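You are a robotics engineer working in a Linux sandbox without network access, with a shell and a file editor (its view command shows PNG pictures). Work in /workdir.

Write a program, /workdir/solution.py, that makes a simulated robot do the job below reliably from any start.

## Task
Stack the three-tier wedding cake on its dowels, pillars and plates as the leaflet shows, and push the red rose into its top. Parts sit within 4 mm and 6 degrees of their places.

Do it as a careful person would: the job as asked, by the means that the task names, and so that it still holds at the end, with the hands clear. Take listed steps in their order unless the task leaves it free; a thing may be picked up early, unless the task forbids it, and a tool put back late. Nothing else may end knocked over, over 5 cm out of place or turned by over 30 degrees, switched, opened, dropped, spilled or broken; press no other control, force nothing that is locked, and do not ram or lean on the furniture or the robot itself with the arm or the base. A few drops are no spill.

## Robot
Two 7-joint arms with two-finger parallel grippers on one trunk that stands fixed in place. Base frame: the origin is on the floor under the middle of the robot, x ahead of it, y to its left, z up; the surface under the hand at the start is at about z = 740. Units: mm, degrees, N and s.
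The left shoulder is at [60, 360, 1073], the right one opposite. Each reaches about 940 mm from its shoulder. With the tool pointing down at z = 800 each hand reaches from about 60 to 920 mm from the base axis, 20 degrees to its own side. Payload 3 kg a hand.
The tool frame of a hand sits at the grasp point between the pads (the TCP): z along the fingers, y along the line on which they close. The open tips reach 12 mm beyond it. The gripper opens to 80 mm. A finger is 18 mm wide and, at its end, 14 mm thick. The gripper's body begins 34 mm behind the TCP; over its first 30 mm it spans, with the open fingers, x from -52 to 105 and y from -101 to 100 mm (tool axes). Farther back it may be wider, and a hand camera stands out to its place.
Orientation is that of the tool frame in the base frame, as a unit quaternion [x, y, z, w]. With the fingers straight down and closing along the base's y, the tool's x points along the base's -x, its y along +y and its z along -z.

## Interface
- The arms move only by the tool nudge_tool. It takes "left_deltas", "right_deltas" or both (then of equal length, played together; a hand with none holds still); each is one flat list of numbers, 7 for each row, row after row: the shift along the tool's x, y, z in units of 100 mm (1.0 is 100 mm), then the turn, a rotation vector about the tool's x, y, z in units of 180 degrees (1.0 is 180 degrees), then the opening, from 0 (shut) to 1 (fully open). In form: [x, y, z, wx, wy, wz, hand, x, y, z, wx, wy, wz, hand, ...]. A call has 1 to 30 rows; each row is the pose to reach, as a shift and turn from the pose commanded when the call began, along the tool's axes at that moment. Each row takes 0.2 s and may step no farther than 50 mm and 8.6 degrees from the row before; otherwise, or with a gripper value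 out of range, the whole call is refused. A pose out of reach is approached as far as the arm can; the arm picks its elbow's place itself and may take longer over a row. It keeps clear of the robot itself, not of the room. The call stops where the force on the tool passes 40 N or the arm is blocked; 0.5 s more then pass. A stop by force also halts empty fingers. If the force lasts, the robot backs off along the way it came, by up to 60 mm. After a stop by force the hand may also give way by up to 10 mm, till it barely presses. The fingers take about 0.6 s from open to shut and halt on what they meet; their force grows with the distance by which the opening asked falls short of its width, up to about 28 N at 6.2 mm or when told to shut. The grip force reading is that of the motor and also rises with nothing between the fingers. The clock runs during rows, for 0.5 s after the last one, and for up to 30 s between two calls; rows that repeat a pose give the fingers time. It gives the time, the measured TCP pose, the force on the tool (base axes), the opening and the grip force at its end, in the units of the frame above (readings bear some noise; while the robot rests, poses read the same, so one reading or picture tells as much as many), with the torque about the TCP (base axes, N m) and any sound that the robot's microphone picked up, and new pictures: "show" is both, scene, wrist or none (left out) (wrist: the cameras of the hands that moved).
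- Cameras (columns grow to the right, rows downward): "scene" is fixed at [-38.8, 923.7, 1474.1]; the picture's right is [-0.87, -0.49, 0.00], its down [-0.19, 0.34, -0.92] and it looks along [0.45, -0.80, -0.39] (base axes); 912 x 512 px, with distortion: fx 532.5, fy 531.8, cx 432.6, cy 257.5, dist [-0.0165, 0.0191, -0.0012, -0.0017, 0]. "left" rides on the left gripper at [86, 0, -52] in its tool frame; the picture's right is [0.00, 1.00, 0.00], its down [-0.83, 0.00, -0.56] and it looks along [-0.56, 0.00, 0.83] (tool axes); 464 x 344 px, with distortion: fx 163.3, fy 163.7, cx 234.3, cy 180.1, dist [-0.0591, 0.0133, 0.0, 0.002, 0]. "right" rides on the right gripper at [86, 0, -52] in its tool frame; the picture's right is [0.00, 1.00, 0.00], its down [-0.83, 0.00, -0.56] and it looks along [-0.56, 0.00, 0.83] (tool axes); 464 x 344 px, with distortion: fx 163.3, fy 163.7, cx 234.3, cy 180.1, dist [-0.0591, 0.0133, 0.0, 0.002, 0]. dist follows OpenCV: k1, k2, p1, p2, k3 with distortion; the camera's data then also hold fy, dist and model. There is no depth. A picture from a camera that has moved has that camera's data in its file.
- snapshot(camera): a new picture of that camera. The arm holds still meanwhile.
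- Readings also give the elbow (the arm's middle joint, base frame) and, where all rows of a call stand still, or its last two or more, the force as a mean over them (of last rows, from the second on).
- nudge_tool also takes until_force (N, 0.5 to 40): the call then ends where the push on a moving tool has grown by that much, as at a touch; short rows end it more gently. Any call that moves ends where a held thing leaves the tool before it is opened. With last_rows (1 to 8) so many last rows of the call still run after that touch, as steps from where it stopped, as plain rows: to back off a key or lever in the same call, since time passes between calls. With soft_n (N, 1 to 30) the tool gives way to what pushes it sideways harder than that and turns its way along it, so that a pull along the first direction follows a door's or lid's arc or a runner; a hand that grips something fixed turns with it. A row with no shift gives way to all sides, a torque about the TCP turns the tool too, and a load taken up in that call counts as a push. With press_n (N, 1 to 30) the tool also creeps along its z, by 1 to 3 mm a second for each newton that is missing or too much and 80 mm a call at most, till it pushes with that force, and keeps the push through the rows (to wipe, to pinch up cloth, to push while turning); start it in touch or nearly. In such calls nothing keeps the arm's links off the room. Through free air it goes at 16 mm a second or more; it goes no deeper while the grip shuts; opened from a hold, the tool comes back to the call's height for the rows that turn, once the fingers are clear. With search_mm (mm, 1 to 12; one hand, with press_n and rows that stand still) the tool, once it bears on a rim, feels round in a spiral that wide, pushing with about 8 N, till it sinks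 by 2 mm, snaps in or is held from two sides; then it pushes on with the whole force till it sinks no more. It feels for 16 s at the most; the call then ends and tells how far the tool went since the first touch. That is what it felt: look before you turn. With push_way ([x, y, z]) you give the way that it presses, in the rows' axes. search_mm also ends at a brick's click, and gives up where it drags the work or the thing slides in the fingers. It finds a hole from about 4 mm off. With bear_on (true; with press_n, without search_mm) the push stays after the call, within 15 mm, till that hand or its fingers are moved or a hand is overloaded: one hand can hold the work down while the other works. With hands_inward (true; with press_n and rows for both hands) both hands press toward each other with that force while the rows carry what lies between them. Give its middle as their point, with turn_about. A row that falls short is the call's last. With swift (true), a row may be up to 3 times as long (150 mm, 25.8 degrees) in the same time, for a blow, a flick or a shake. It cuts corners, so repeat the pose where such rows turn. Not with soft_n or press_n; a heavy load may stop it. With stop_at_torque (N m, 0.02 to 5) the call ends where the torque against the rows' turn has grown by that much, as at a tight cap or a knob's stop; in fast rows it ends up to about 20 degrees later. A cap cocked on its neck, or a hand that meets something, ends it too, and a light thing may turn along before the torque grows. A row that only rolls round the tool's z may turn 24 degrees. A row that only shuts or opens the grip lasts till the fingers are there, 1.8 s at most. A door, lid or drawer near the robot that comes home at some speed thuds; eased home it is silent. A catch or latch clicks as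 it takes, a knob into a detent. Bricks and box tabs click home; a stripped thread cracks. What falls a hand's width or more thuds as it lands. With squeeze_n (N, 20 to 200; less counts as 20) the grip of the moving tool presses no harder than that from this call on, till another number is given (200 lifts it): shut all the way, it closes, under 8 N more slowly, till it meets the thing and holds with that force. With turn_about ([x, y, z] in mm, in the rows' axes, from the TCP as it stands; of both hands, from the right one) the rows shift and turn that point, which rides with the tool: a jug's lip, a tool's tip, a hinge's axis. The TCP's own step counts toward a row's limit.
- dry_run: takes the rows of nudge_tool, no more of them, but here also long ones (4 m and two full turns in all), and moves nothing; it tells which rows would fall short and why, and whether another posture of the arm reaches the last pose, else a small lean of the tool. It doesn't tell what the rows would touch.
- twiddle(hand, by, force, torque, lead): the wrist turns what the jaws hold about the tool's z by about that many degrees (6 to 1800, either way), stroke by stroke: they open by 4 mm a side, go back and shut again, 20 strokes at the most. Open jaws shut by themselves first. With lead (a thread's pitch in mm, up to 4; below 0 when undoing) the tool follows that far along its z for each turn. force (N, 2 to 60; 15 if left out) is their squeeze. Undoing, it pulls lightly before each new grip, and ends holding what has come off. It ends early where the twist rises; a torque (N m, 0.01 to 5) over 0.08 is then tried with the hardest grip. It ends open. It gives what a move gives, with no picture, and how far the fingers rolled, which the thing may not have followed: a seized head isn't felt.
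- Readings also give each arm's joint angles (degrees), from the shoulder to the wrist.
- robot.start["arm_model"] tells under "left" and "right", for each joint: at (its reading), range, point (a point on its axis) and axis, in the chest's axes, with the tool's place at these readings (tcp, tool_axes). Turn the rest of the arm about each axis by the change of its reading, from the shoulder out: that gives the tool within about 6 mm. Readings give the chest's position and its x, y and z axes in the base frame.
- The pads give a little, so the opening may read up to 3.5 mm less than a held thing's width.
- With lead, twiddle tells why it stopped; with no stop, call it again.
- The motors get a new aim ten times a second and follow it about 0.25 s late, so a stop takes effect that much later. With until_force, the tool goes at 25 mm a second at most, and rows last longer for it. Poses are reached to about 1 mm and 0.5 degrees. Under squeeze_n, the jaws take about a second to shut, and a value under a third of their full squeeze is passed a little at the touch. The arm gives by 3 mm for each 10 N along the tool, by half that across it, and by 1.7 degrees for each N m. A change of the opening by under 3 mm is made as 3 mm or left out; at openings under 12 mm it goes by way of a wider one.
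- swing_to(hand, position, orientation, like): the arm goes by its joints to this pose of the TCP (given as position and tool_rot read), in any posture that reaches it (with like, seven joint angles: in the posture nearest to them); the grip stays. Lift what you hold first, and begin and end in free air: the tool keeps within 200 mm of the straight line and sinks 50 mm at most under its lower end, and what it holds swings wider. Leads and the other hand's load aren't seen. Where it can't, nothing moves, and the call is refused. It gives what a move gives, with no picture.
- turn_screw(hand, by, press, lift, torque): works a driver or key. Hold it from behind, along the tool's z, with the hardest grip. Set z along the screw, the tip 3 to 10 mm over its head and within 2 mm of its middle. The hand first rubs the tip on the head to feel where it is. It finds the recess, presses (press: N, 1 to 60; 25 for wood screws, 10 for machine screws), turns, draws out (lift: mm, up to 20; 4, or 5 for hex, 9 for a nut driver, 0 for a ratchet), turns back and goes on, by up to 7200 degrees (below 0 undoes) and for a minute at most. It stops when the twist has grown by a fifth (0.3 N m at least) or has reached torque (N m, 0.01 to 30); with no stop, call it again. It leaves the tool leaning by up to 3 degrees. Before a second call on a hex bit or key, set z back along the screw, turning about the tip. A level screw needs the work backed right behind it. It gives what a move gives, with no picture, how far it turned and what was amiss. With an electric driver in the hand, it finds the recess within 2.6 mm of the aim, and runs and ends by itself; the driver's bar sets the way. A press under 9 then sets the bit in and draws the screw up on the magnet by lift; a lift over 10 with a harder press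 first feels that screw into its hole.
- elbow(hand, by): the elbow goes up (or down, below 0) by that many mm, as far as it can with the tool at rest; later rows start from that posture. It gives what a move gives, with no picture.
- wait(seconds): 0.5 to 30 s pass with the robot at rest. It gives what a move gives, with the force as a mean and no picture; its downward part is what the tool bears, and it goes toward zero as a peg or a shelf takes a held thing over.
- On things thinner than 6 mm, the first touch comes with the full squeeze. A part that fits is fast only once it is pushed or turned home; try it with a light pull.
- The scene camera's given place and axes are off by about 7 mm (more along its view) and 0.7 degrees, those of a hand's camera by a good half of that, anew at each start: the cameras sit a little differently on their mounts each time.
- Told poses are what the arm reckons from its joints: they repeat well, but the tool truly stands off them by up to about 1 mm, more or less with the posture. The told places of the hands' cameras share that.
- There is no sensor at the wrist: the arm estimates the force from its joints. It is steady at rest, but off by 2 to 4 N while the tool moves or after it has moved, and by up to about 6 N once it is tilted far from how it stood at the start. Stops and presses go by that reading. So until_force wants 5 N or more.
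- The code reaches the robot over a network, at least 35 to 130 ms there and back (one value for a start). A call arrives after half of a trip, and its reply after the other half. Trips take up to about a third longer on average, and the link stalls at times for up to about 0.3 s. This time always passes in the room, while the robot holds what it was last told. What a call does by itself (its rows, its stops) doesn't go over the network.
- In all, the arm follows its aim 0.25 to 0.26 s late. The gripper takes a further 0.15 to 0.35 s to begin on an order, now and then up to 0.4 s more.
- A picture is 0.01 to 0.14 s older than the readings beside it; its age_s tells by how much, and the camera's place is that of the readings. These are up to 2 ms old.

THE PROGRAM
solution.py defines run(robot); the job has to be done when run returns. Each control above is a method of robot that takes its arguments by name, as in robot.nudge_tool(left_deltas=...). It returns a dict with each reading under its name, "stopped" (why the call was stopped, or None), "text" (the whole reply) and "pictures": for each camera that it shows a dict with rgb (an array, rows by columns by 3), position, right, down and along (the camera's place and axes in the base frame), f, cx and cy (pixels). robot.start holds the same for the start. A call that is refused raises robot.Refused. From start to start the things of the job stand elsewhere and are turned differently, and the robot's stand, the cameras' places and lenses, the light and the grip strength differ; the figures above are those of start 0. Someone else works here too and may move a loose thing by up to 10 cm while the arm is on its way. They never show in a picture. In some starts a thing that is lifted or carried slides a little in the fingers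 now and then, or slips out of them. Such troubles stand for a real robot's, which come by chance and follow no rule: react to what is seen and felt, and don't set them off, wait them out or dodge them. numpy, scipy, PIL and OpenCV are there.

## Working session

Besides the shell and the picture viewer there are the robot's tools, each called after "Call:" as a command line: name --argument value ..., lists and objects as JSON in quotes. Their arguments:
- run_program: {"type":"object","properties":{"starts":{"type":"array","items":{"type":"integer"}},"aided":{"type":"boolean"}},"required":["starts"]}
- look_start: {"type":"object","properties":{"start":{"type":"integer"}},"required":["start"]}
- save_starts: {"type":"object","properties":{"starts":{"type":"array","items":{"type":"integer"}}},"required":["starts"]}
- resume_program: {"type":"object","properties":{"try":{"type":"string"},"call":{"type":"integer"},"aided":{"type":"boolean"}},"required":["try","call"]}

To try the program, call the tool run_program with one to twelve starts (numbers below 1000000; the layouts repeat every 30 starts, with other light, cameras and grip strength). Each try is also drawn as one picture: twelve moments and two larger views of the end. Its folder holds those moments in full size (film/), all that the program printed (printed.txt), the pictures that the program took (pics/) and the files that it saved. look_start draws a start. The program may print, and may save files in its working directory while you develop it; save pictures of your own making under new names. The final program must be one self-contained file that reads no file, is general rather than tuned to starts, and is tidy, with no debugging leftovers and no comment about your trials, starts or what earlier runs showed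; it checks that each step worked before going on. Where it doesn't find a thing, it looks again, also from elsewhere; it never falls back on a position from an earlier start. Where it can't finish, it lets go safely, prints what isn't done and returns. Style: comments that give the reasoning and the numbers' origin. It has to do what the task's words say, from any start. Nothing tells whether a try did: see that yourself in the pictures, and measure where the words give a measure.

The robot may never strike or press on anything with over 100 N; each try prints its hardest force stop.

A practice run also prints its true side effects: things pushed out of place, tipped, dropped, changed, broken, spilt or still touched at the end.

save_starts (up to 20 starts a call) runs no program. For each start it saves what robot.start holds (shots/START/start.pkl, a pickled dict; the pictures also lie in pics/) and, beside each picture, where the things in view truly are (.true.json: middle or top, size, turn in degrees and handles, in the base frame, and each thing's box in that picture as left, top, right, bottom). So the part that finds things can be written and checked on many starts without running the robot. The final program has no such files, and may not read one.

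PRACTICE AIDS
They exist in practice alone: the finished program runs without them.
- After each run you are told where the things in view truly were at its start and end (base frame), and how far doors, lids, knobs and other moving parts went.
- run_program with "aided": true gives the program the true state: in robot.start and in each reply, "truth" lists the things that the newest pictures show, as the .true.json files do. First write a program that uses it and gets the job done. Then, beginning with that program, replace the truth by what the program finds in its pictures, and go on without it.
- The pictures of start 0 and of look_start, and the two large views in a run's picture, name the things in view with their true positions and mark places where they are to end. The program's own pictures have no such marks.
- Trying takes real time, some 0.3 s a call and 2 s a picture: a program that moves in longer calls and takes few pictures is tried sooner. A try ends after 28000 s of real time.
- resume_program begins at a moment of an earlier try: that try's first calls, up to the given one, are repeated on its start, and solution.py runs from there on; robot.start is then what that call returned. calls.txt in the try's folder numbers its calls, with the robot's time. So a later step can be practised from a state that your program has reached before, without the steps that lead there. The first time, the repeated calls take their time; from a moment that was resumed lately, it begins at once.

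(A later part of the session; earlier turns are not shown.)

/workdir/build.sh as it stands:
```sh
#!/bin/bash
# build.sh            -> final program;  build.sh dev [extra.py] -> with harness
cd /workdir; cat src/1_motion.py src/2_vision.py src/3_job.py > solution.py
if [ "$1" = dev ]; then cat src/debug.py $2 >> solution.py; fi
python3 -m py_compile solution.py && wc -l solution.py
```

Call:
run_program --starts '[144]'

```text
start 144: the program ran to its end; ended at 293 s after 162 calls; force stops 0; side effects: top tier broken; picture: runs/078_start144/film.png
truly, at the start (base frame, mm): bottom cake tier middle [795.0, 50.0, 796.0], turned -90.0 degrees; long cake dowel middle [630.0, -115.0, 814.0], turned -90.0 degrees; long cake pillar middle [697.0, -115.0, 780.0], turned -90.0 degrees; long cake dowel middle [630.0, -163.0, 814.0], turned -90.0 degrees; long cake pillar middle [697.0, -177.0, 780.0], turned -90.0 degrees; long cake dowel middle [630.0, -211.0, 814.0], turned -90.0 degrees; long cake pillar middle [697.0, -239.0, 780.0], turned -90.0 degrees; long cake dowel middle [630.0, -259.0, 814.0], turned -90.0 degrees; long cake pillar middle [697.0, -301.0, 780.0], turned -90.0 degrees; large separator plate middle [830.0, -255.0, 765.0], turned -90.0 degrees; middle cake tier middle [700.0, 320.0, 808.0], turned -90.0 degrees; short cake dowel middle [780.0, -115.0, 797.0], turned -90.0 degrees; short cake pillar middle [630.0, 110.0, 772.0], turned -90.0 degrees; short cake dowel middle [830.0, -115.0, 797.0], turned -90.0 degrees; short cake pillar middle [630.0, 50.0, 772.0], turned -90.0 degrees; short cake dowel middle [880.0, -115.0, 797.0], turned -90.0 degrees
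truly, at the end (base frame, mm): bottom cake tier middle [795.0, 50.0, 796.0], turned -90.0 degrees; long cake dowel middle [630.0, -115.0, 814.0], turned -90.0 degrees; long cake pillar middle [697.0, -115.0, 780.0], turned -90.0 degrees; long cake dowel middle [630.0, -163.0, 814.0], turned -90.0 degrees; long cake pillar middle [697.0, -177.0, 780.0], turned -90.0 degrees; long cake dowel middle [630.0, -211.0, 814.0], turned -90.0 degrees; long cake pillar middle [697.0, -239.0, 780.0], turned -90.0 degrees; long cake dowel middle [630.0, -259.0, 814.0], turned -90.0 degrees; long cake pillar middle [697.0, -301.0, 780.0], turned -90.0 degrees; large separator plate middle [830.0, -255.0, 765.0], turned -90.0 degrees; middle cake tier middle [700.0, 320.0, 808.0], turned -90.0 degrees; short cake dowel middle [780.0, -115.0, 797.0], turned -90.0 degrees; short cake pillar middle [630.0, 110.0, 772.0], turned -90.0 degrees; short cake dowel middle [830.0, -115.0, 797.0], turned -90.0 degrees; short cake pillar middle [630.0, 50.0, 772.0], turned -90.0 degrees; short cake dowel middle [880.0, -115.0, 797.0], turned -90.0 degrees
Done: survey
EXP 61 [60.2, 60.2, 60.2, 60.2] F 2.6 3.0 hang 14.5 fit 0.30 None
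EXP 61 [60.5, 60.9, 60.9, 60.9] F 2.8 2.2 hang 16.5 fit 0.30 None
EXP 61 [61.2, 61.2, 61.2, 61.2] F 1.8 2.2 hang 16.5 fit 0.29 None
EXP 61 [58.5, 60.5, 60.5, 60.5] F 2.2 1.9 hang 16.5 fit 0.29 None
EXP 56 [56.4, 56.4, 56.4, 56.4] F 0.4 0.9 hang 17.0 fit 0.22 None
EXP 56 [54.4, 54.4, 54.4, 54.4] F 1.6 2.2 hang 17.0 fit 0.20 None
EXP 56 [54.4, 54.4, 54.4, 54.7] F 2.0 1.9 hang 16.5 fit 0.21 None
EXP 56 [55.8, 56.1, 55.8, 55.8] F 1.0 1.8 hang 16.5 fit 0.23 None
EXP 56 [55.1, 55.1, 55.1, 55.1] F 2.1 1.6 hang 18.0 fit 0.20 None
Done: exp
```

```bash
cd /workdir && ./build.sh
```

```text
1298 solution.py
```

```bash
cd /workdir && cmp solution.py final_074.py && echo "final build in place" && grep -n "open(\|pickle\|truth" solution.py
```

```text
final build in place
```

Call:
run_program --starts '[148,149,150,151,152,153,154,155,156,157,158,159]'

```text
start 148: the program ran to its end; ended at 954 s after 661 calls; force stops 0; side effects: none; picture: runs/079_start148/film.png
truly, at the start (base frame, mm): bottom cake tier middle [795.0, 50.0, 796.0], turned -90.0 degrees; long cake dowel middle [630.0, -115.0, 814.0], turned -90.0 degrees; long cake pillar middle [697.0, -115.0, 780.0], turned -90.0 degrees; long cake dowel middle [630.0, -163.0, 814.0], turned -90.0 degrees; long cake pillar middle [697.0, -177.0, 780.0], turned -90.0 degrees; long cake dowel middle [630.0, -211.0, 814.0], turned -90.0 degrees; long cake pillar middle [697.0, -239.0, 780.0], turned -90.0 degrees; long cake dowel middle [630.0, -259.0, 814.0], turned -90.0 degrees; long cake pillar middle [697.0, -301.0, 780.0], turned -90.0 degrees; large separator plate middle [830.0, -255.0, 765.0], turned -90.0 degrees; middle cake tier middle [700.0, 320.0, 808.0], turned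 -90.0 degrees; short cake dowel middle [780.0, -115.0, 797.0], turned -90.0 degrees; short cake pillar middle [630.0, 110.0, 772.0], turned -90.0 degrees; short cake dowel middle [830.0, -115.0, 797.0], turned -90.0 degrees; short cake pillar middle [630.0, 50.0, 772.0], turned -90.0 degrees; short cake dowel middle [880.0, -115.0, 797.0], turned -90.0 degrees
truly, at the end (base frame, mm): bottom cake tier middle [795.0, 50.0, 796.0], turned -90.0 degrees; long cake pillar middle [832.0, 13.0, 872.0], turned -90.0 degrees; long cake pillar middle [832.0, 87.0, 872.0], turned -75.0 degrees; long cake pillar middle [758.0, 13.0, 872.0], turned -68.0 degrees; long cake pillar middle [758.0, 87.0, 872.0], turned -84.0 degrees; large separator plate middle [795.0, 50.0, 906.0], turned -91.0 degrees; middle cake tier middle [795.0, 51.0, 943.0], turned -89.0 degrees; short cake pillar middle [829.0, 50.0, 1001.0], turned -90.0 degrees; short cake pillar middle [778.0, 20.0, 1001.0], turned -82.0 degrees; short cake pillar middle [777.0, 79.0, 1001.0], turned -82.0 degrees; small separator plate middle [794.0, 50.0, 1028.0], turned -90.0 degrees; top cake tier middle [794.0, 50.0, 1056.0], turned -90.0 degrees; large red sugar rose middle [794.0, 49.0, 1087.0], turned -69.0 degrees
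Done: survey of the table
Done: long dowels
Done: long pillars
Done: large plate
Done: middle tier
Done: short dowels
Done: short pillars
Done: small plate
Done: top tier
Done: rose

start 149: the program ran to its end; ended at 954 s after 669 calls; force stops 0; side effects: none; picture: runs/079_start149/film.png
truly, at the start (base frame, mm): bottom cake tier middle [795.0, 50.0, 796.0], turned -90.0 degrees; long cake dowel middle [630.0, -115.0, 814.0], turned -90.0 degrees; long cake pillar middle [697.0, -115.0, 780.0], turned -90.0 degrees; long cake dowel middle [630.0, -163.0, 814.0], turned -90.0 degrees; long cake pillar middle [697.0, -177.0, 780.0], turned -90.0 degrees; long cake dowel middle [630.0, -211.0, 814.0], turned -90.0 degrees; long cake pillar middle [697.0, -239.0, 780.0], turned -90.0 degrees; long cake dowel middle [630.0, -259.0, 814.0], turned -90.0 degrees; long cake pillar middle [697.0, -301.0, 780.0], turned -90.0 degrees; large separator plate middle [830.0, -255.0, 765.0], turned -90.0 degrees; middle cake tier middle [700.0, 320.0, 808.0], turned -90.0 degrees; short cake dowel middle [780.0, -115.0, 797.0], turned -90.0 degrees; short cake pillar middle [630.0, 110.0, 772.0], turned -90.0 degrees; short cake dowel middle [830.0, -115.0, 797.0], turned -90.0 degrees; short cake pillar middle [630.0, 50.0, 772.0], turned -90.0 degrees; short cake dowel middle [880.0, -115.0, 797.0], turned -90.0 degrees
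truly, at the end (base frame, mm): bottom cake tier middle [795.0, 50.0, 796.0], turned -90.0 degrees; long cake pillar middle [831.0, 14.0, 872.0], turned -90.0 degrees; long cake pillar middle [831.0, 87.0, 872.0], turned -75.0 degrees; long cake pillar middle [758.0, 14.0, 872.0], turned -68.0 degrees; long cake pillar middle [758.0, 87.0, 872.0], turned -90.0 degrees; large separator plate middle [795.0, 51.0, 906.0], turned -90.0 degrees; middle cake tier middle [794.0, 51.0, 943.0], turned -89.0 degrees; short cake pillar middle [828.0, 51.0, 1001.0], turned -91.0 degrees; short cake pillar middle [778.0, 21.0, 1001.0], turned -82.0 degrees; short cake pillar middle [777.0, 80.0, 1001.0], turned -82.0 degrees; small separator plate middle [794.0, 50.0, 1028.0], turned -89.0 degrees; top cake tier middle [794.0, 50.0, 1056.0], turned -90.0 degrees; large red sugar rose middle [794.0, 50.0, 1087.0], turned -67.0 degrees
Done: survey of the table
Done: long dowels
Done: long pillars
Done: large plate
Done: middle tier
Done: short dowels
Done: short pillars
Done: small plate
Done: top tier
Done: rose

start 150: the program ran to its end; ended at 959 s after 660 calls; force stops 0; side effects: none; picture: runs/079_start150/film.png
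truly, at the start (base frame, mm): bottom cake tier middle [795.0, 50.0, 796.0], turned -90.0 degrees; long cake dowel middle [630.0, -115.0, 814.0], turned -90.0 degrees; long cake pillar middle [697.0, -115.0, 780.0], turned -90.0 degrees; long cake dowel middle [630.0, -163.0, 814.0], turned -90.0 degrees; long cake pillar middle [697.0, -177.0, 780.0], turned -90.0 degrees; long cake dowel middle [630.0, -211.0, 814.0], turned -90.0 degrees; long cake pillar middle [697.0, -239.0, 780.0], turned -90.0 degrees; long cake dowel middle [630.0, -259.0, 814.0], turned -90.0 degrees; long cake pillar middle [697.0, -301.0, 780.0], turned -90.0 degrees; large separator plate middle [830.0, -255.0, 765.0], turned -90.0 degrees; middle cake tier middle [700.0, 320.0, 808.0], turned -90.0 degrees; short cake dowel middle [780.0, -115.0, 797.0], turned -90.0 degrees; short cake pillar middle [630.0, 110.0, 772.0], turned -90.0 degrees; short cake dowel middle [830.0, -115.0, 797.0], turned -90.0 degrees; short cake pillar middle [630.0, 50.0, 772.0], turned -90.0 degrees; short cake dowel middle [880.0, -115.0, 797.0], turned -90.0 degrees
truly, at the end (base frame, mm): bottom cake tier middle [795.0, 50.0, 796.0], turned -90.0 degrees; long cake pillar middle [832.0, 13.0, 872.0], turned -89.0 degrees; long cake pillar middle [831.0, 87.0, 872.0], turned -75.0 degrees; long cake pillar middle [758.0, 12.0, 872.0], turned -67.0 degrees; long cake pillar middle [757.0, 86.0, 872.0], turned -79.0 degrees; large separator plate middle [795.0, 50.0, 906.0], turned -89.0 degrees; middle cake tier middle [795.0, 50.0, 943.0], turned -88.0 degrees; short cake pillar middle [828.0, 51.0, 1001.0], turned -90.0 degrees; short cake pillar middle [778.0, 20.0, 1001.0], turned -82.0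 degrees; short cake pillar middle [776.0, 79.0, 1001.0], turned -82.0 degrees; small separator plate middle [794.0, 50.0, 1028.0], turned -88.0 degrees; top cake tier middle [794.0, 49.0, 1056.0], turned -90.0 degrees; large red sugar rose middle [794.0, 49.0, 1087.0], turned -67.0 degrees
Done: survey of the table
Done: long dowels
Done: long pillars
Done: large plate
Done: middle tier
Done: short dowels
Done: short pillars
Done: small plate
Done: top tier
Done: rose

start 151: the program ran to its end; ended at 996 s after 662 calls; force stops 0; side effects: none; picture: runs/079_start151/film.png
truly, at the start (base frame, mm): bottom cake tier middle [795.0, 50.0, 796.0], turned -90.0 degrees; long cake dowel middle [630.0, -115.0, 814.0], turned -90.0 degrees; long cake pillar middle [697.0, -115.0, 780.0], turned -90.0 degrees; long cake dowel middle [630.0, -163.0, 814.0], turned -90.0 degrees; long cake pillar middle [697.0, -177.0, 780.0], turned -90.0 degrees; long cake dowel middle [630.0, -211.0, 814.0], turned -90.0 degrees; long cake pillar middle [697.0, -239.0, 780.0], turned -90.0 degrees; long cake dowel middle [630.0, -259.0, 814.0], turned -90.0 degrees; long cake pillar middle [697.0, -301.0, 780.0], turned -90.0 degrees; large separator plate middle [830.0, -255.0, 765.0], turned -90.0 degrees; middle cake tier middle [700.0, 320.0, 808.0], turned -90.0 degrees; short cake dowel middle [780.0, -115.0, 797.0], turned -90.0 degrees; short cake pillar middle [630.0, 110.0, 772.0], turned -90.0 degrees; short cake dowel middle [830.0, -115.0, 797.0], turned -90.0 degrees; short cake pillar middle [630.0, 50.0, 772.0], turned -90.0 degrees; short cake dowel middle [880.0, -115.0, 797.0], turned -90.0 degrees
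truly, at the end (base frame, mm): bottom cake tier middle [795.0, 50.0, 796.0], turned -90.0 degrees; long cake pillar middle [831.0, 13.0, 872.0], turned -90.0 degrees; long cake pillar middle [832.0, 86.0, 872.0], turned -76.0 degrees; long cake pillar middle [758.0, 14.0, 872.0], turned -68.0 degrees; long cake pillar middle [758.0, 87.0, 872.0], turned -91.0 degrees; large separator plate middle [795.0, 50.0, 906.0], turned -90.0 degrees; middle cake tier middle [795.0, 51.0, 943.0], turned -92.0 degrees; short cake pillar middle [829.0, 49.0, 1001.0], turned -90.0 degrees; short cake pillar middle [777.0, 21.0, 1001.0], turned -82.0 degrees; short cake pillar middle [779.0, 80.0, 1001.0], turned -82.0 degrees; small separator plate middle [795.0, 50.0, 1028.0], turned -92.0 degrees; top cake tier middle [796.0, 50.0, 1056.0], turned -90.0 degrees; large red sugar rose middle [795.0, 50.0, 1087.0], turned -68.0 degrees
Done: survey of the table
Done: long dowels
Done: long pillars
Done: large plate
Done: middle tier
Done: short dowels
Done: short pillars
Done: small plate
Done: top tier
Done: rose

start 152: the program ran to its end; ended at 947 s after 652 calls; force stops 0; side effects: none; picture: runs/079_start152/film.png
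truly, at the start (base frame, mm): bottom cake tier middle [795.0, 50.0, 796.0], turned -90.0 degrees; long cake dowel middle [630.0, -115.0, 814.0], turned -90.0 degrees; long cake pillar middle [697.0, -115.0, 780.0], turned -90.0 degrees; long cake dowel middle [630.0, -163.0, 814.0], turned -90.0 degrees; long cake pillar middle [697.0, -177.0, 780.0], turned -90.0 degrees; long cake dowel middle [630.0, -211.0, 814.0], turned -90.0 degrees; long cake pillar middle [697.0, -239.0, 780.0], turned -90.0 degrees; long cake dowel middle [630.0, -259.0, 814.0], turned -90.0 degrees; long cake pillar middle [697.0, -301.0, 780.0], turned -90.0 degrees; large separator plate middle [830.0, -255.0, 765.0], turned -90.0 degrees; middle cake tier middle [700.0, 320.0, 808.0], turned -90.0 degrees; short cake dowel middle [780.0, -115.0, 797.0], turned -90.0 degrees; short cake pillar middle [630.0, 110.0, 772.0], turned -90.0 degrees; short cake dowel middle [830.0, -115.0, 797.0], turned -90.0 degrees; short cake pillar middle [630.0, 50.0, 772.0], turned -90.0 degrees; short cake dowel middle [880.0, -115.0, 797.0], turned -90.0 degrees
truly, at the end (base frame, mm): bottom cake tier middle [795.0, 50.0, 796.0], turned -90.0 degrees; long cake pillar middle [831.0, 14.0, 872.0], turned -91.0 degrees; long cake pillar middle [832.0, 88.0, 872.0], turned -76.0 degrees; long cake pillar middle [758.0, 14.0, 872.0], turned -69.0 degrees; long cake pillar middle [758.0, 88.0, 872.0], turned -90.0 degrees; large separator plate middle [795.0, 51.0, 906.0], turned -90.0 degrees; middle cake tier middle [795.0, 50.0, 943.0], turned -91.0 degrees; short cake pillar middle [829.0, 49.0, 1001.0], turned -90.0 degrees; short cake pillar middle [778.0, 20.0, 1001.0], turned -83.0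 degrees; short cake pillar middle [778.0, 79.0, 1001.0], turned -82.0 degrees; small separator plate middle [795.0, 49.0, 1028.0], turned -90.0 degrees; top cake tier middle [795.0, 49.0, 1056.0], turned -89.0 degrees; large red sugar rose middle [794.0, 49.0, 1087.0], turned -71.0 degrees
Done: survey of the table
Done: long dowels
Done: long pillars
Done: large plate
Done: middle tier
Done: short dowels
Done: short pillars
Done: small plate
Done: top tier
Done: rose

start 153: the program ran to its end; ended at 959 s after 658 calls; force stops 0; side effects: none; picture: runs/079_start153/film.png
truly, at the start (base frame, mm): bottom cake tier middle [795.0, 50.0, 796.0], turned -90.0 degrees; long cake dowel middle [630.0, -115.0, 814.0], turned -90.0 degrees; long cake pillar middle [697.0, -115.0, 780.0], turned -90.0 degrees; long cake dowel middle [630.0, -163.0, 814.0], turned -90.0 degrees; long cake pillar middle [697.0, -177.0, 780.0], turned -90.0 degrees; long cake dowel middle [630.0, -211.0, 814.0], turned -90.0 degrees; long cake pillar middle [697.0, -239.0, 780.0], turned -90.0 degrees; long cake dowel middle [630.0, -259.0, 814.0], turned -90.0 degrees; long cake pillar middle [697.0, -301.0, 780.0], turned -90.0 degrees; large separator plate middle [830.0, -255.0, 765.0], turned -90.0 degrees; middle cake tier middle [700.0, 320.0, 808.0], turned -90.0 degrees; short cake dowel middle [780.0, -115.0, 797.0], turned -90.0 degrees; short cake pillar middle [630.0, 110.0, 772.0], turned -90.0 degrees; short cake dowel middle [830.0, -115.0, 797.0], turned -90.0 degrees; short cake pillar middle [630.0, 50.0, 772.0], turned -90.0 degrees; short cake dowel middle [880.0, -115.0, 797.0], turned -90.0 degrees
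truly, at the end (base frame, mm): bottom cake tier middle [795.0, 50.0, 796.0], turned -90.0 degrees; long cake pillar middle [831.0, 13.0, 872.0], turned -91.0 degrees; long cake pillar middle [832.0, 87.0, 872.0], turned -75.0 degrees; long cake pillar middle [758.0, 14.0, 872.0], turned -68.0 degrees; long cake pillar middle [759.0, 87.0, 872.0], turned -91.0 degrees; large separator plate middle [795.0, 51.0, 906.0], turned -90.0 degrees; middle cake tier middle [795.0, 50.0, 943.0], turned -90.0 degrees; short cake pillar middle [828.0, 49.0, 1001.0], turned -90.0 degrees; short cake pillar middle [777.0, 20.0, 1001.0], turned -81.0 degrees; short cake pillar middle [778.0, 79.0, 1001.0], turned -82.0 degrees; small separator plate middle [794.0, 49.0, 1028.0], turned -90.0 degrees; top cake tier middle [795.0, 49.0, 1056.0], turned -91.0 degrees; large red sugar rose middle [795.0, 49.0, 1087.0], turned -68.0 degrees
Done: survey of the table
Done: long dowels
Done: long pillars
Done: large plate
Done: middle tier
Done: short dowels
Done: short pillars
Done: small plate
Done: top tier
Done: rose

start 154: the program ran to its end; ended at 950 s after 658 calls; force stops 0; side effects: none; picture: runs/079_start154/film.png
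truly, at the start (base frame, mm): bottom cake tier middle [795.0, 50.0, 796.0], turned -90.0 degrees; long cake dowel middle [630.0, -115.0, 814.0], turned -90.0 degrees; long cake pillar middle [697.0, -115.0, 780.0], turned -90.0 degrees; long cake dowel middle [630.0, -163.0, 814.0], turned -90.0 degrees; long cake pillar middle [697.0, -177.0, 780.0], turned -90.0 degrees; long cake dowel middle [630.0, -211.0, 814.0], turned -90.0 degrees; long cake pillar middle [697.0, -239.0, 780.0], turned -90.0 degrees; long cake dowel middle [630.0, -259.0, 814.0], turned -90.0 degrees; long cake pillar middle [697.0, -301.0, 780.0], turned -90.0 degrees; large separator plate middle [830.0, -255.0, 765.0], turned -90.0 degrees; middle cake tier middle [700.0, 320.0, 808.0], turned -90.0 degrees; short cake dowel middle [780.0, -115.0, 797.0], turned -90.0 degrees; short cake pillar middle [630.0, 110.0, 772.0], turned -90.0 degrees; short cake dowel middle [830.0, -115.0, 797.0], turned -90.0 degrees; short cake pillar middle [630.0, 50.0, 772.0], turned -90.0 degrees; short cake dowel middle [880.0, -115.0, 797.0], turned -90.0 degrees
truly, at the end (base frame, mm): bottom cake tier middle [795.0, 50.0, 796.0], turned -90.0 degrees; long cake pillar middle [831.0, 12.0, 872.0], turned -90.0 degrees; long cake pillar middle [831.0, 86.0, 872.0], turned -75.0 degrees; long cake pillar middle [758.0, 12.0, 872.0], turned -68.0 degrees; long cake pillar middle [758.0, 86.0, 872.0], turned -91.0 degrees; large separator plate middle [795.0, 49.0, 906.0], turned -90.0 degrees; middle cake tier middle [794.0, 49.0, 943.0], turned -89.0 degrees; short cake pillar middle [829.0, 49.0, 1001.0], turned -90.0 degrees; short cake pillar middle [778.0, 19.0, 1001.0], turned -83.0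 degrees; short cake pillar middle [777.0, 78.0, 1001.0], turned -82.0 degrees; small separator plate middle [795.0, 49.0, 1028.0], turned -89.0 degrees; top cake tier middle [795.0, 49.0, 1056.0], turned -90.0 degrees; large red sugar rose middle [795.0, 50.0, 1087.0], turned -68.0 degrees
Done: survey of the table
Done: long dowels
Done: long pillars
Done: large plate
Done: middle tier
Done: short dowels
Done: short pillars
Done: small plate
Done: top tier
Done: rose

start 155: the program ran to its end; ended at 944 s after 666 calls; force stops 0; side effects: none; picture: runs/079_start155/film.png
truly, at the start (base frame, mm): bottom cake tier middle [795.0, 50.0, 796.0], turned -90.0 degrees; long cake dowel middle [630.0, -115.0, 814.0], turned -90.0 degrees; long cake pillar middle [697.0, -115.0, 780.0], turned -90.0 degrees; long cake dowel middle [630.0, -163.0, 814.0], turned -90.0 degrees; long cake pillar middle [697.0, -177.0, 780.0], turned -90.0 degrees; long cake dowel middle [630.0, -211.0, 814.0], turned -90.0 degrees; long cake pillar middle [697.0, -239.0, 780.0], turned -90.0 degrees; long cake dowel middle [630.0, -259.0, 814.0], turned -90.0 degrees; long cake pillar middle [697.0, -301.0, 780.0], turned -90.0 degrees; large separator plate middle [830.0, -255.0, 765.0], turned -90.0 degrees; middle cake tier middle [700.0, 320.0, 808.0], turned -90.0 degrees; short cake dowel middle [780.0, -115.0, 797.0], turned -90.0 degrees; short cake pillar middle [630.0, 110.0, 772.0], turned -90.0 degrees; short cake dowel middle [830.0, -115.0, 797.0], turned -90.0 degrees; short cake pillar middle [630.0, 50.0, 772.0], turned -90.0 degrees; short cake dowel middle [880.0, -115.0, 797.0], turned -90.0 degrees
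truly, at the end (base frame, mm): bottom cake tier middle [795.0, 50.0, 796.0], turned -90.0 degrees; long cake pillar middle [831.0, 14.0, 872.0], turned -90.0 degrees; long cake pillar middle [831.0, 87.0, 872.0], turned -75.0 degrees; long cake pillar middle [757.0, 14.0, 872.0], turned -68.0 degrees; long cake pillar middle [757.0, 87.0, 872.0], turned -90.0 degrees; large separator plate middle [794.0, 50.0, 906.0], turned -90.0 degrees; middle cake tier middle [793.0, 50.0, 943.0], turned -89.0 degrees; short cake pillar middle [828.0, 50.0, 1001.0], turned -90.0 degrees; short cake pillar middle [777.0, 20.0, 1001.0], turned -82.0 degrees; short cake pillar middle [776.0, 78.0, 1001.0], turned -82.0 degrees; small separator plate middle [794.0, 49.0, 1028.0], turned -89.0 degrees; top cake tier middle [794.0, 49.0, 1056.0], turned -90.0 degrees; large red sugar rose middle [794.0, 49.0, 1087.0], turned -71.0 degrees
Done: survey of the table
Done: long dowels
Done: long pillars
Done: large plate
Done: middle tier
Done: short dowels
Done: short pillars
Done: small plate
Done: top tier
Done: rose

start 156: the program ran to its end; ended at 1003 s after 672 calls; force stops 0; side effects: none; picture: runs/079_start156/film.png
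truly, at the start (base frame, mm): bottom cake tier middle [795.0, 50.0, 796.0], turned -90.0 degrees; long cake dowel middle [630.0, -115.0, 814.0], turned -90.0 degrees; long cake pillar middle [697.0, -115.0, 780.0], turned -90.0 degrees; long cake dowel middle [630.0, -163.0, 814.0], turned -90.0 degrees; long cake pillar middle [697.0, -177.0, 780.0], turned -90.0 degrees; long cake dowel middle [630.0, -211.0, 814.0], turned -90.0 degrees; long cake pillar middle [697.0, -239.0, 780.0], turned -90.0 degrees; long cake dowel middle [630.0, -259.0, 814.0], turned -90.0 degrees; long cake pillar middle [697.0, -301.0, 780.0], turned -90.0 degrees; large separator plate middle [830.0, -255.0, 765.0], turned -90.0 degrees; middle cake tier middle [700.0, 320.0, 808.0], turned -90.0 degrees; short cake dowel middle [780.0, -115.0, 797.0], turned -90.0 degrees; short cake pillar middle [630.0, 110.0, 772.0], turned -90.0 degrees; short cake dowel middle [830.0, -115.0, 797.0], turned -90.0 degrees; short cake pillar middle [630.0, 50.0, 772.0], turned -90.0 degrees; short cake dowel middle [880.0, -115.0, 797.0], turned -90.0 degrees
truly, at the end (base frame, mm): bottom cake tier middle [795.0, 50.0, 796.0], turned -90.0 degrees; long cake pillar middle [831.0, 13.0, 872.0], turned -90.0 degrees; long cake pillar middle [832.0, 87.0, 872.0], turned -68.0 degrees; long cake pillar middle [758.0, 13.0, 872.0], turned -69.0 degrees; long cake pillar middle [758.0, 87.0, 872.0], turned -82.0 degrees; large separator plate middle [795.0, 50.0, 906.0], turned -90.0 degrees; middle cake tier middle [795.0, 50.0, 943.0], turned -89.0 degrees; short cake pillar middle [828.0, 51.0, 1001.0], turned -90.0 degrees; short cake pillar middle [778.0, 20.0, 1001.0], turned -82.0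 degrees; short cake pillar middle [777.0, 79.0, 1001.0], turned -81.0 degrees; small separator plate middle [794.0, 50.0, 1028.0], turned -88.0 degrees; top cake tier middle [794.0, 50.0, 1056.0], turned -90.0 degrees; large red sugar rose middle [793.0, 50.0, 1087.0], turned -70.0 degrees
Done: survey of the table
Done: long dowels
Done: long pillars
Done: large plate
Done: middle tier
Done: short dowels
Done: short pillars
Done: small plate
Done: top tier
Done: rose

start 157: the program ran to its end; ended at 938 s after 662 calls; force stops 0; side effects: none; picture: runs/079_start157/film.png
truly, at the start (base frame, mm): bottom cake tier middle [795.0, 50.0, 796.0], turned -90.0 degrees; long cake dowel middle [630.0, -115.0, 814.0], turned -90.0 degrees; long cake pillar middle [697.0, -115.0, 780.0], turned -90.0 degrees; long cake dowel middle [630.0, -163.0, 814.0], turned -90.0 degrees; long cake pillar middle [697.0, -177.0, 780.0], turned -90.0 degrees; long cake dowel middle [630.0, -211.0, 814.0], turned -90.0 degrees; long cake pillar middle [697.0, -239.0, 780.0], turned -90.0 degrees; long cake dowel middle [630.0, -259.0, 814.0], turned -90.0 degrees; long cake pillar middle [697.0, -301.0, 780.0], turned -90.0 degrees; large separator plate middle [830.0, -255.0, 765.0], turned -90.0 degrees; middle cake tier middle [700.0, 320.0, 808.0], turned -90.0 degrees; short cake dowel middle [780.0, -115.0, 797.0], turned -90.0 degrees; short cake pillar middle [630.0, 110.0, 772.0], turned -90.0 degrees; short cake dowel middle [830.0, -115.0, 797.0], turned -90.0 degrees; short cake pillar middle [630.0, 50.0, 772.0], turned -90.0 degrees; short cake dowel middle [880.0, -115.0, 797.0], turned -90.0 degrees
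truly, at the end (base frame, mm): bottom cake tier middle [795.0, 50.0, 796.0], turned -90.0 degrees; long cake pillar middle [832.0, 13.0, 872.0], turned -89.0 degrees; long cake pillar middle [832.0, 87.0, 872.0], turned -74.0 degrees; long cake pillar middle [758.0, 13.0, 872.0], turned -68.0 degrees; long cake pillar middle [758.0, 87.0, 872.0], turned -84.0 degrees; large separator plate middle [795.0, 50.0, 906.0], turned -90.0 degrees; middle cake tier middle [794.0, 50.0, 943.0], turned -89.0 degrees; short cake pillar middle [829.0, 50.0, 1001.0], turned -91.0 degrees; short cake pillar middle [778.0, 20.0, 1001.0], turned -83.0 degrees; short cake pillar middle [777.0, 79.0, 1001.0], turned -82.0 degrees; small separator plate middle [795.0, 50.0, 1028.0], turned -89.0 degrees; top cake tier middle [796.0, 49.0, 1056.0], turned -91.0 degrees; large red sugar rose middle [796.0, 49.0, 1087.0], turned -68.0 degrees
Done: survey of the table
Done: long dowels
Done: long pillars
Done: large plate
Done: middle tier
Done: short dowels
Done: short pillars
Done: small plate
Done: top tier
Done: rose

start 158: the program ran to its end; ended at 1007 s after 667 calls; force stops 0; side effects: none; picture: runs/079_start158/film.png
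truly, at the start (base frame, mm): bottom cake tier middle [795.0, 50.0, 796.0], turned -90.0 degrees; long cake dowel middle [630.0, -115.0, 814.0], turned -90.0 degrees; long cake pillar middle [697.0, -115.0, 780.0], turned -90.0 degrees; long cake dowel middle [630.0, -163.0, 814.0], turned -90.0 degrees; long cake pillar middle [697.0, -177.0, 780.0], turned -90.0 degrees; long cake dowel middle [630.0, -211.0, 814.0], turned -90.0 degrees; long cake pillar middle [697.0, -239.0, 780.0], turned -90.0 degrees; long cake dowel middle [630.0, -259.0, 814.0], turned -90.0 degrees; long cake pillar middle [697.0, -301.0, 780.0], turned -90.0 degrees; large separator plate middle [830.0, -255.0, 765.0], turned -90.0 degrees; middle cake tier middle [700.0, 320.0, 808.0], turned -90.0 degrees; short cake dowel middle [780.0, -115.0, 797.0], turned -90.0 degrees; short cake pillar middle [630.0, 110.0, 772.0], turned -90.0 degrees; short cake dowel middle [830.0, -115.0, 797.0], turned -90.0 degrees; short cake pillar middle [630.0, 50.0, 772.0], turned -90.0 degrees; short cake dowel middle [880.0, -115.0, 797.0], turned -90.0 degrees
truly, at the end (base frame, mm): bottom cake tier middle [795.0, 50.0, 796.0], turned -90.0 degrees; long cake pillar middle [832.0, 86.0, 872.0], turned -90.0 degrees; long cake pillar middle [758.0, 87.0, 872.0], turned -76.0 degrees; long cake pillar middle [758.0, 13.0, 872.0], turned -68.0 degrees; long cake pillar middle [831.0, 12.0, 872.0], turned -82.0 degrees; large separator plate middle [795.0, 50.0, 906.0], turned -91.0 degrees; middle cake tier middle [795.0, 49.0, 943.0], turned -91.0 degrees; short cake pillar middle [829.0, 49.0, 1001.0], turned -90.0 degrees; short cake pillar middle [778.0, 19.0, 1001.0], turned -82.0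 degrees; short cake pillar middle [778.0, 79.0, 1001.0], turned -81.0 degrees; small separator plate middle [795.0, 49.0, 1028.0], turned -90.0 degrees; top cake tier middle [796.0, 49.0, 1056.0], turned -90.0 degrees; large red sugar rose middle [795.0, 49.0, 1087.0], turned -69.0 degrees
Done: survey of the table
Done: long dowels
Done: long pillars
Done: large plate
Done: middle tier
Done: short dowels
Done: short pillars
Done: small plate
Done: top tier
Done: rose

start 159: the program ran to its end; ended at 971 s after 655 calls; force stops 0; side effects: none; picture: runs/079_start159/film.png
truly, at the start (base frame, mm): bottom cake tier middle [795.0, 50.0, 796.0], turned -90.0 degrees; long cake dowel middle [630.0, -115.0, 814.0], turned -90.0 degrees; long cake pillar middle [697.0, -115.0, 780.0], turned -90.0 degrees; long cake dowel middle [630.0, -163.0, 814.0], turned -90.0 degrees; long cake pillar middle [697.0, -177.0, 780.0], turned -90.0 degrees; long cake dowel middle [630.0, -211.0, 814.0], turned -90.0 degrees; long cake pillar middle [697.0, -239.0, 780.0], turned -90.0 degrees; long cake dowel middle [630.0, -259.0, 814.0], turned -90.0 degrees; long cake pillar middle [697.0, -301.0, 780.0], turned -90.0 degrees; large separator plate middle [830.0, -255.0, 765.0], turned -90.0 degrees; middle cake tier middle [700.0, 320.0, 808.0], turned -90.0 degrees; short cake dowel middle [780.0, -115.0, 797.0], turned -90.0 degrees; short cake pillar middle [630.0, 110.0, 772.0], turned -90.0 degrees; short cake dowel middle [830.0, -115.0, 797.0], turned -90.0 degrees; short cake pillar middle [630.0, 50.0, 772.0], turned -90.0 degrees; short cake dowel middle [880.0, -115.0, 797.0], turned -90.0 degrees
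truly, at the end (base frame, mm): bottom cake tier middle [795.0, 50.0, 796.0], turned -90.0 degrees; long cake pillar middle [831.0, 12.0, 872.0], turned -90.0 degrees; long cake pillar middle [831.0, 86.0, 872.0], turned -67.0 degrees; long cake pillar middle [758.0, 12.0, 872.0], turned -68.0 degrees; long cake pillar middle [758.0, 86.0, 872.0], turned -82.0 degrees; large separator plate middle [795.0, 49.0, 906.0], turned -90.0 degrees; middle cake tier middle [795.0, 49.0, 943.0], turned -88.0 degrees; short cake pillar middle [828.0, 51.0, 1001.0], turned -90.0 degrees; short cake pillar middle [778.0, 19.0, 1001.0], turned -83.0 degrees; short cake pillar middle [776.0, 78.0, 1001.0], turned -81.0 degrees; small separator plate middle [795.0, 49.0, 1028.0], turned -88.0 degrees; top cake tier middle [795.0, 49.0, 1056.0], turned -90.0 degrees; large red sugar rose middle [795.0, 48.0, 1087.0], turned -69.0 degrees
Done: survey of the table
Done: long dowels
Done: long pillars
Done: large plate
Done: middle tier
Done: short dowels
Done: short pillars
Done: small plate
Done: top tier
Done: rose
```

```bash
cd /workdir && cmp solution.py final_074.py && cmp solution.py runs/079_start159/solution.py && echo "solution.py is the tested build"
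```

```text
solution.py is the tested build
```

View /workdir/runs/079_start158/film.png

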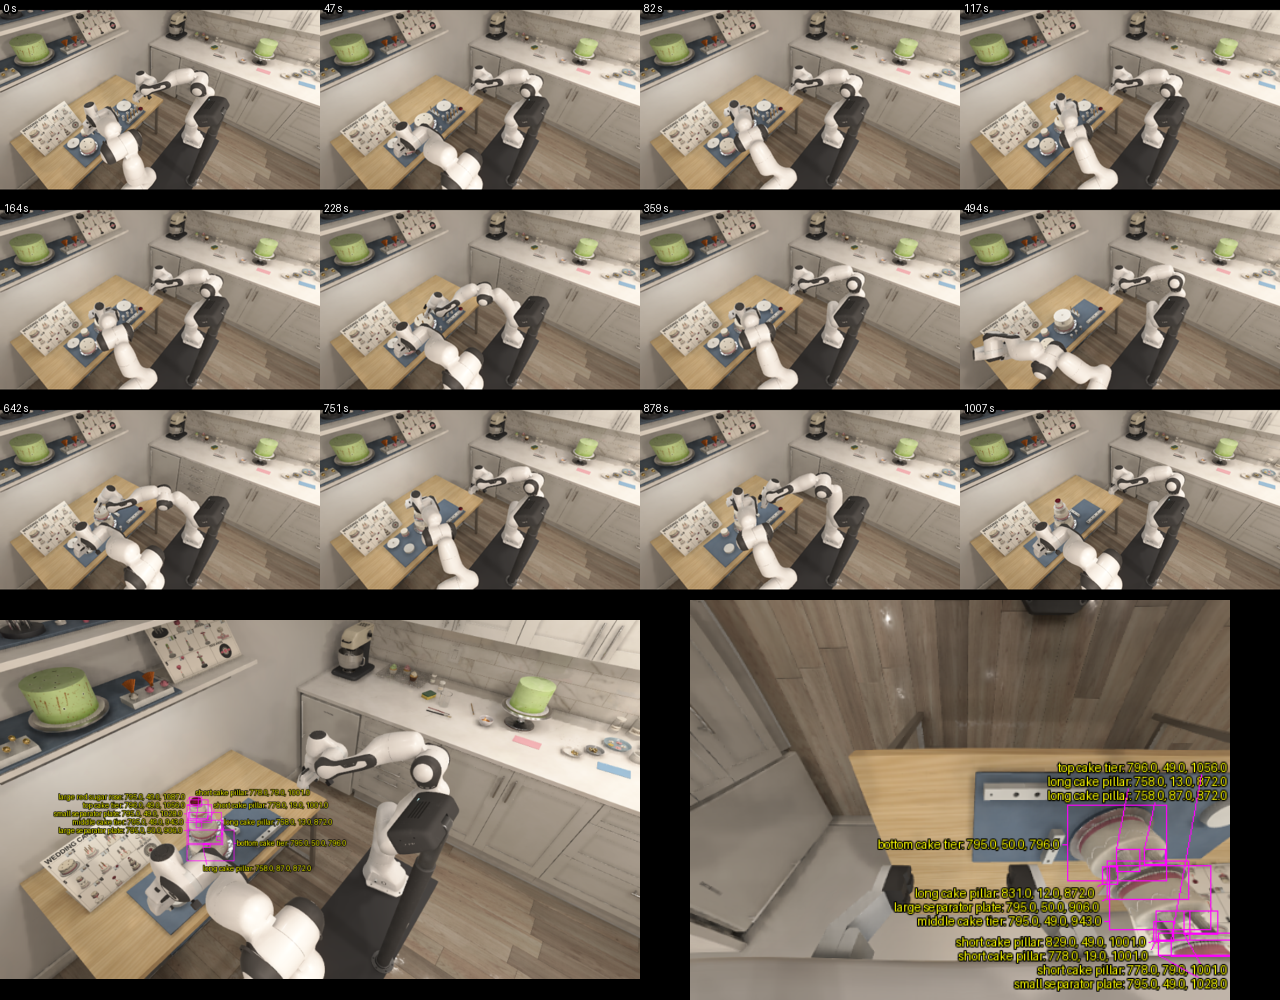

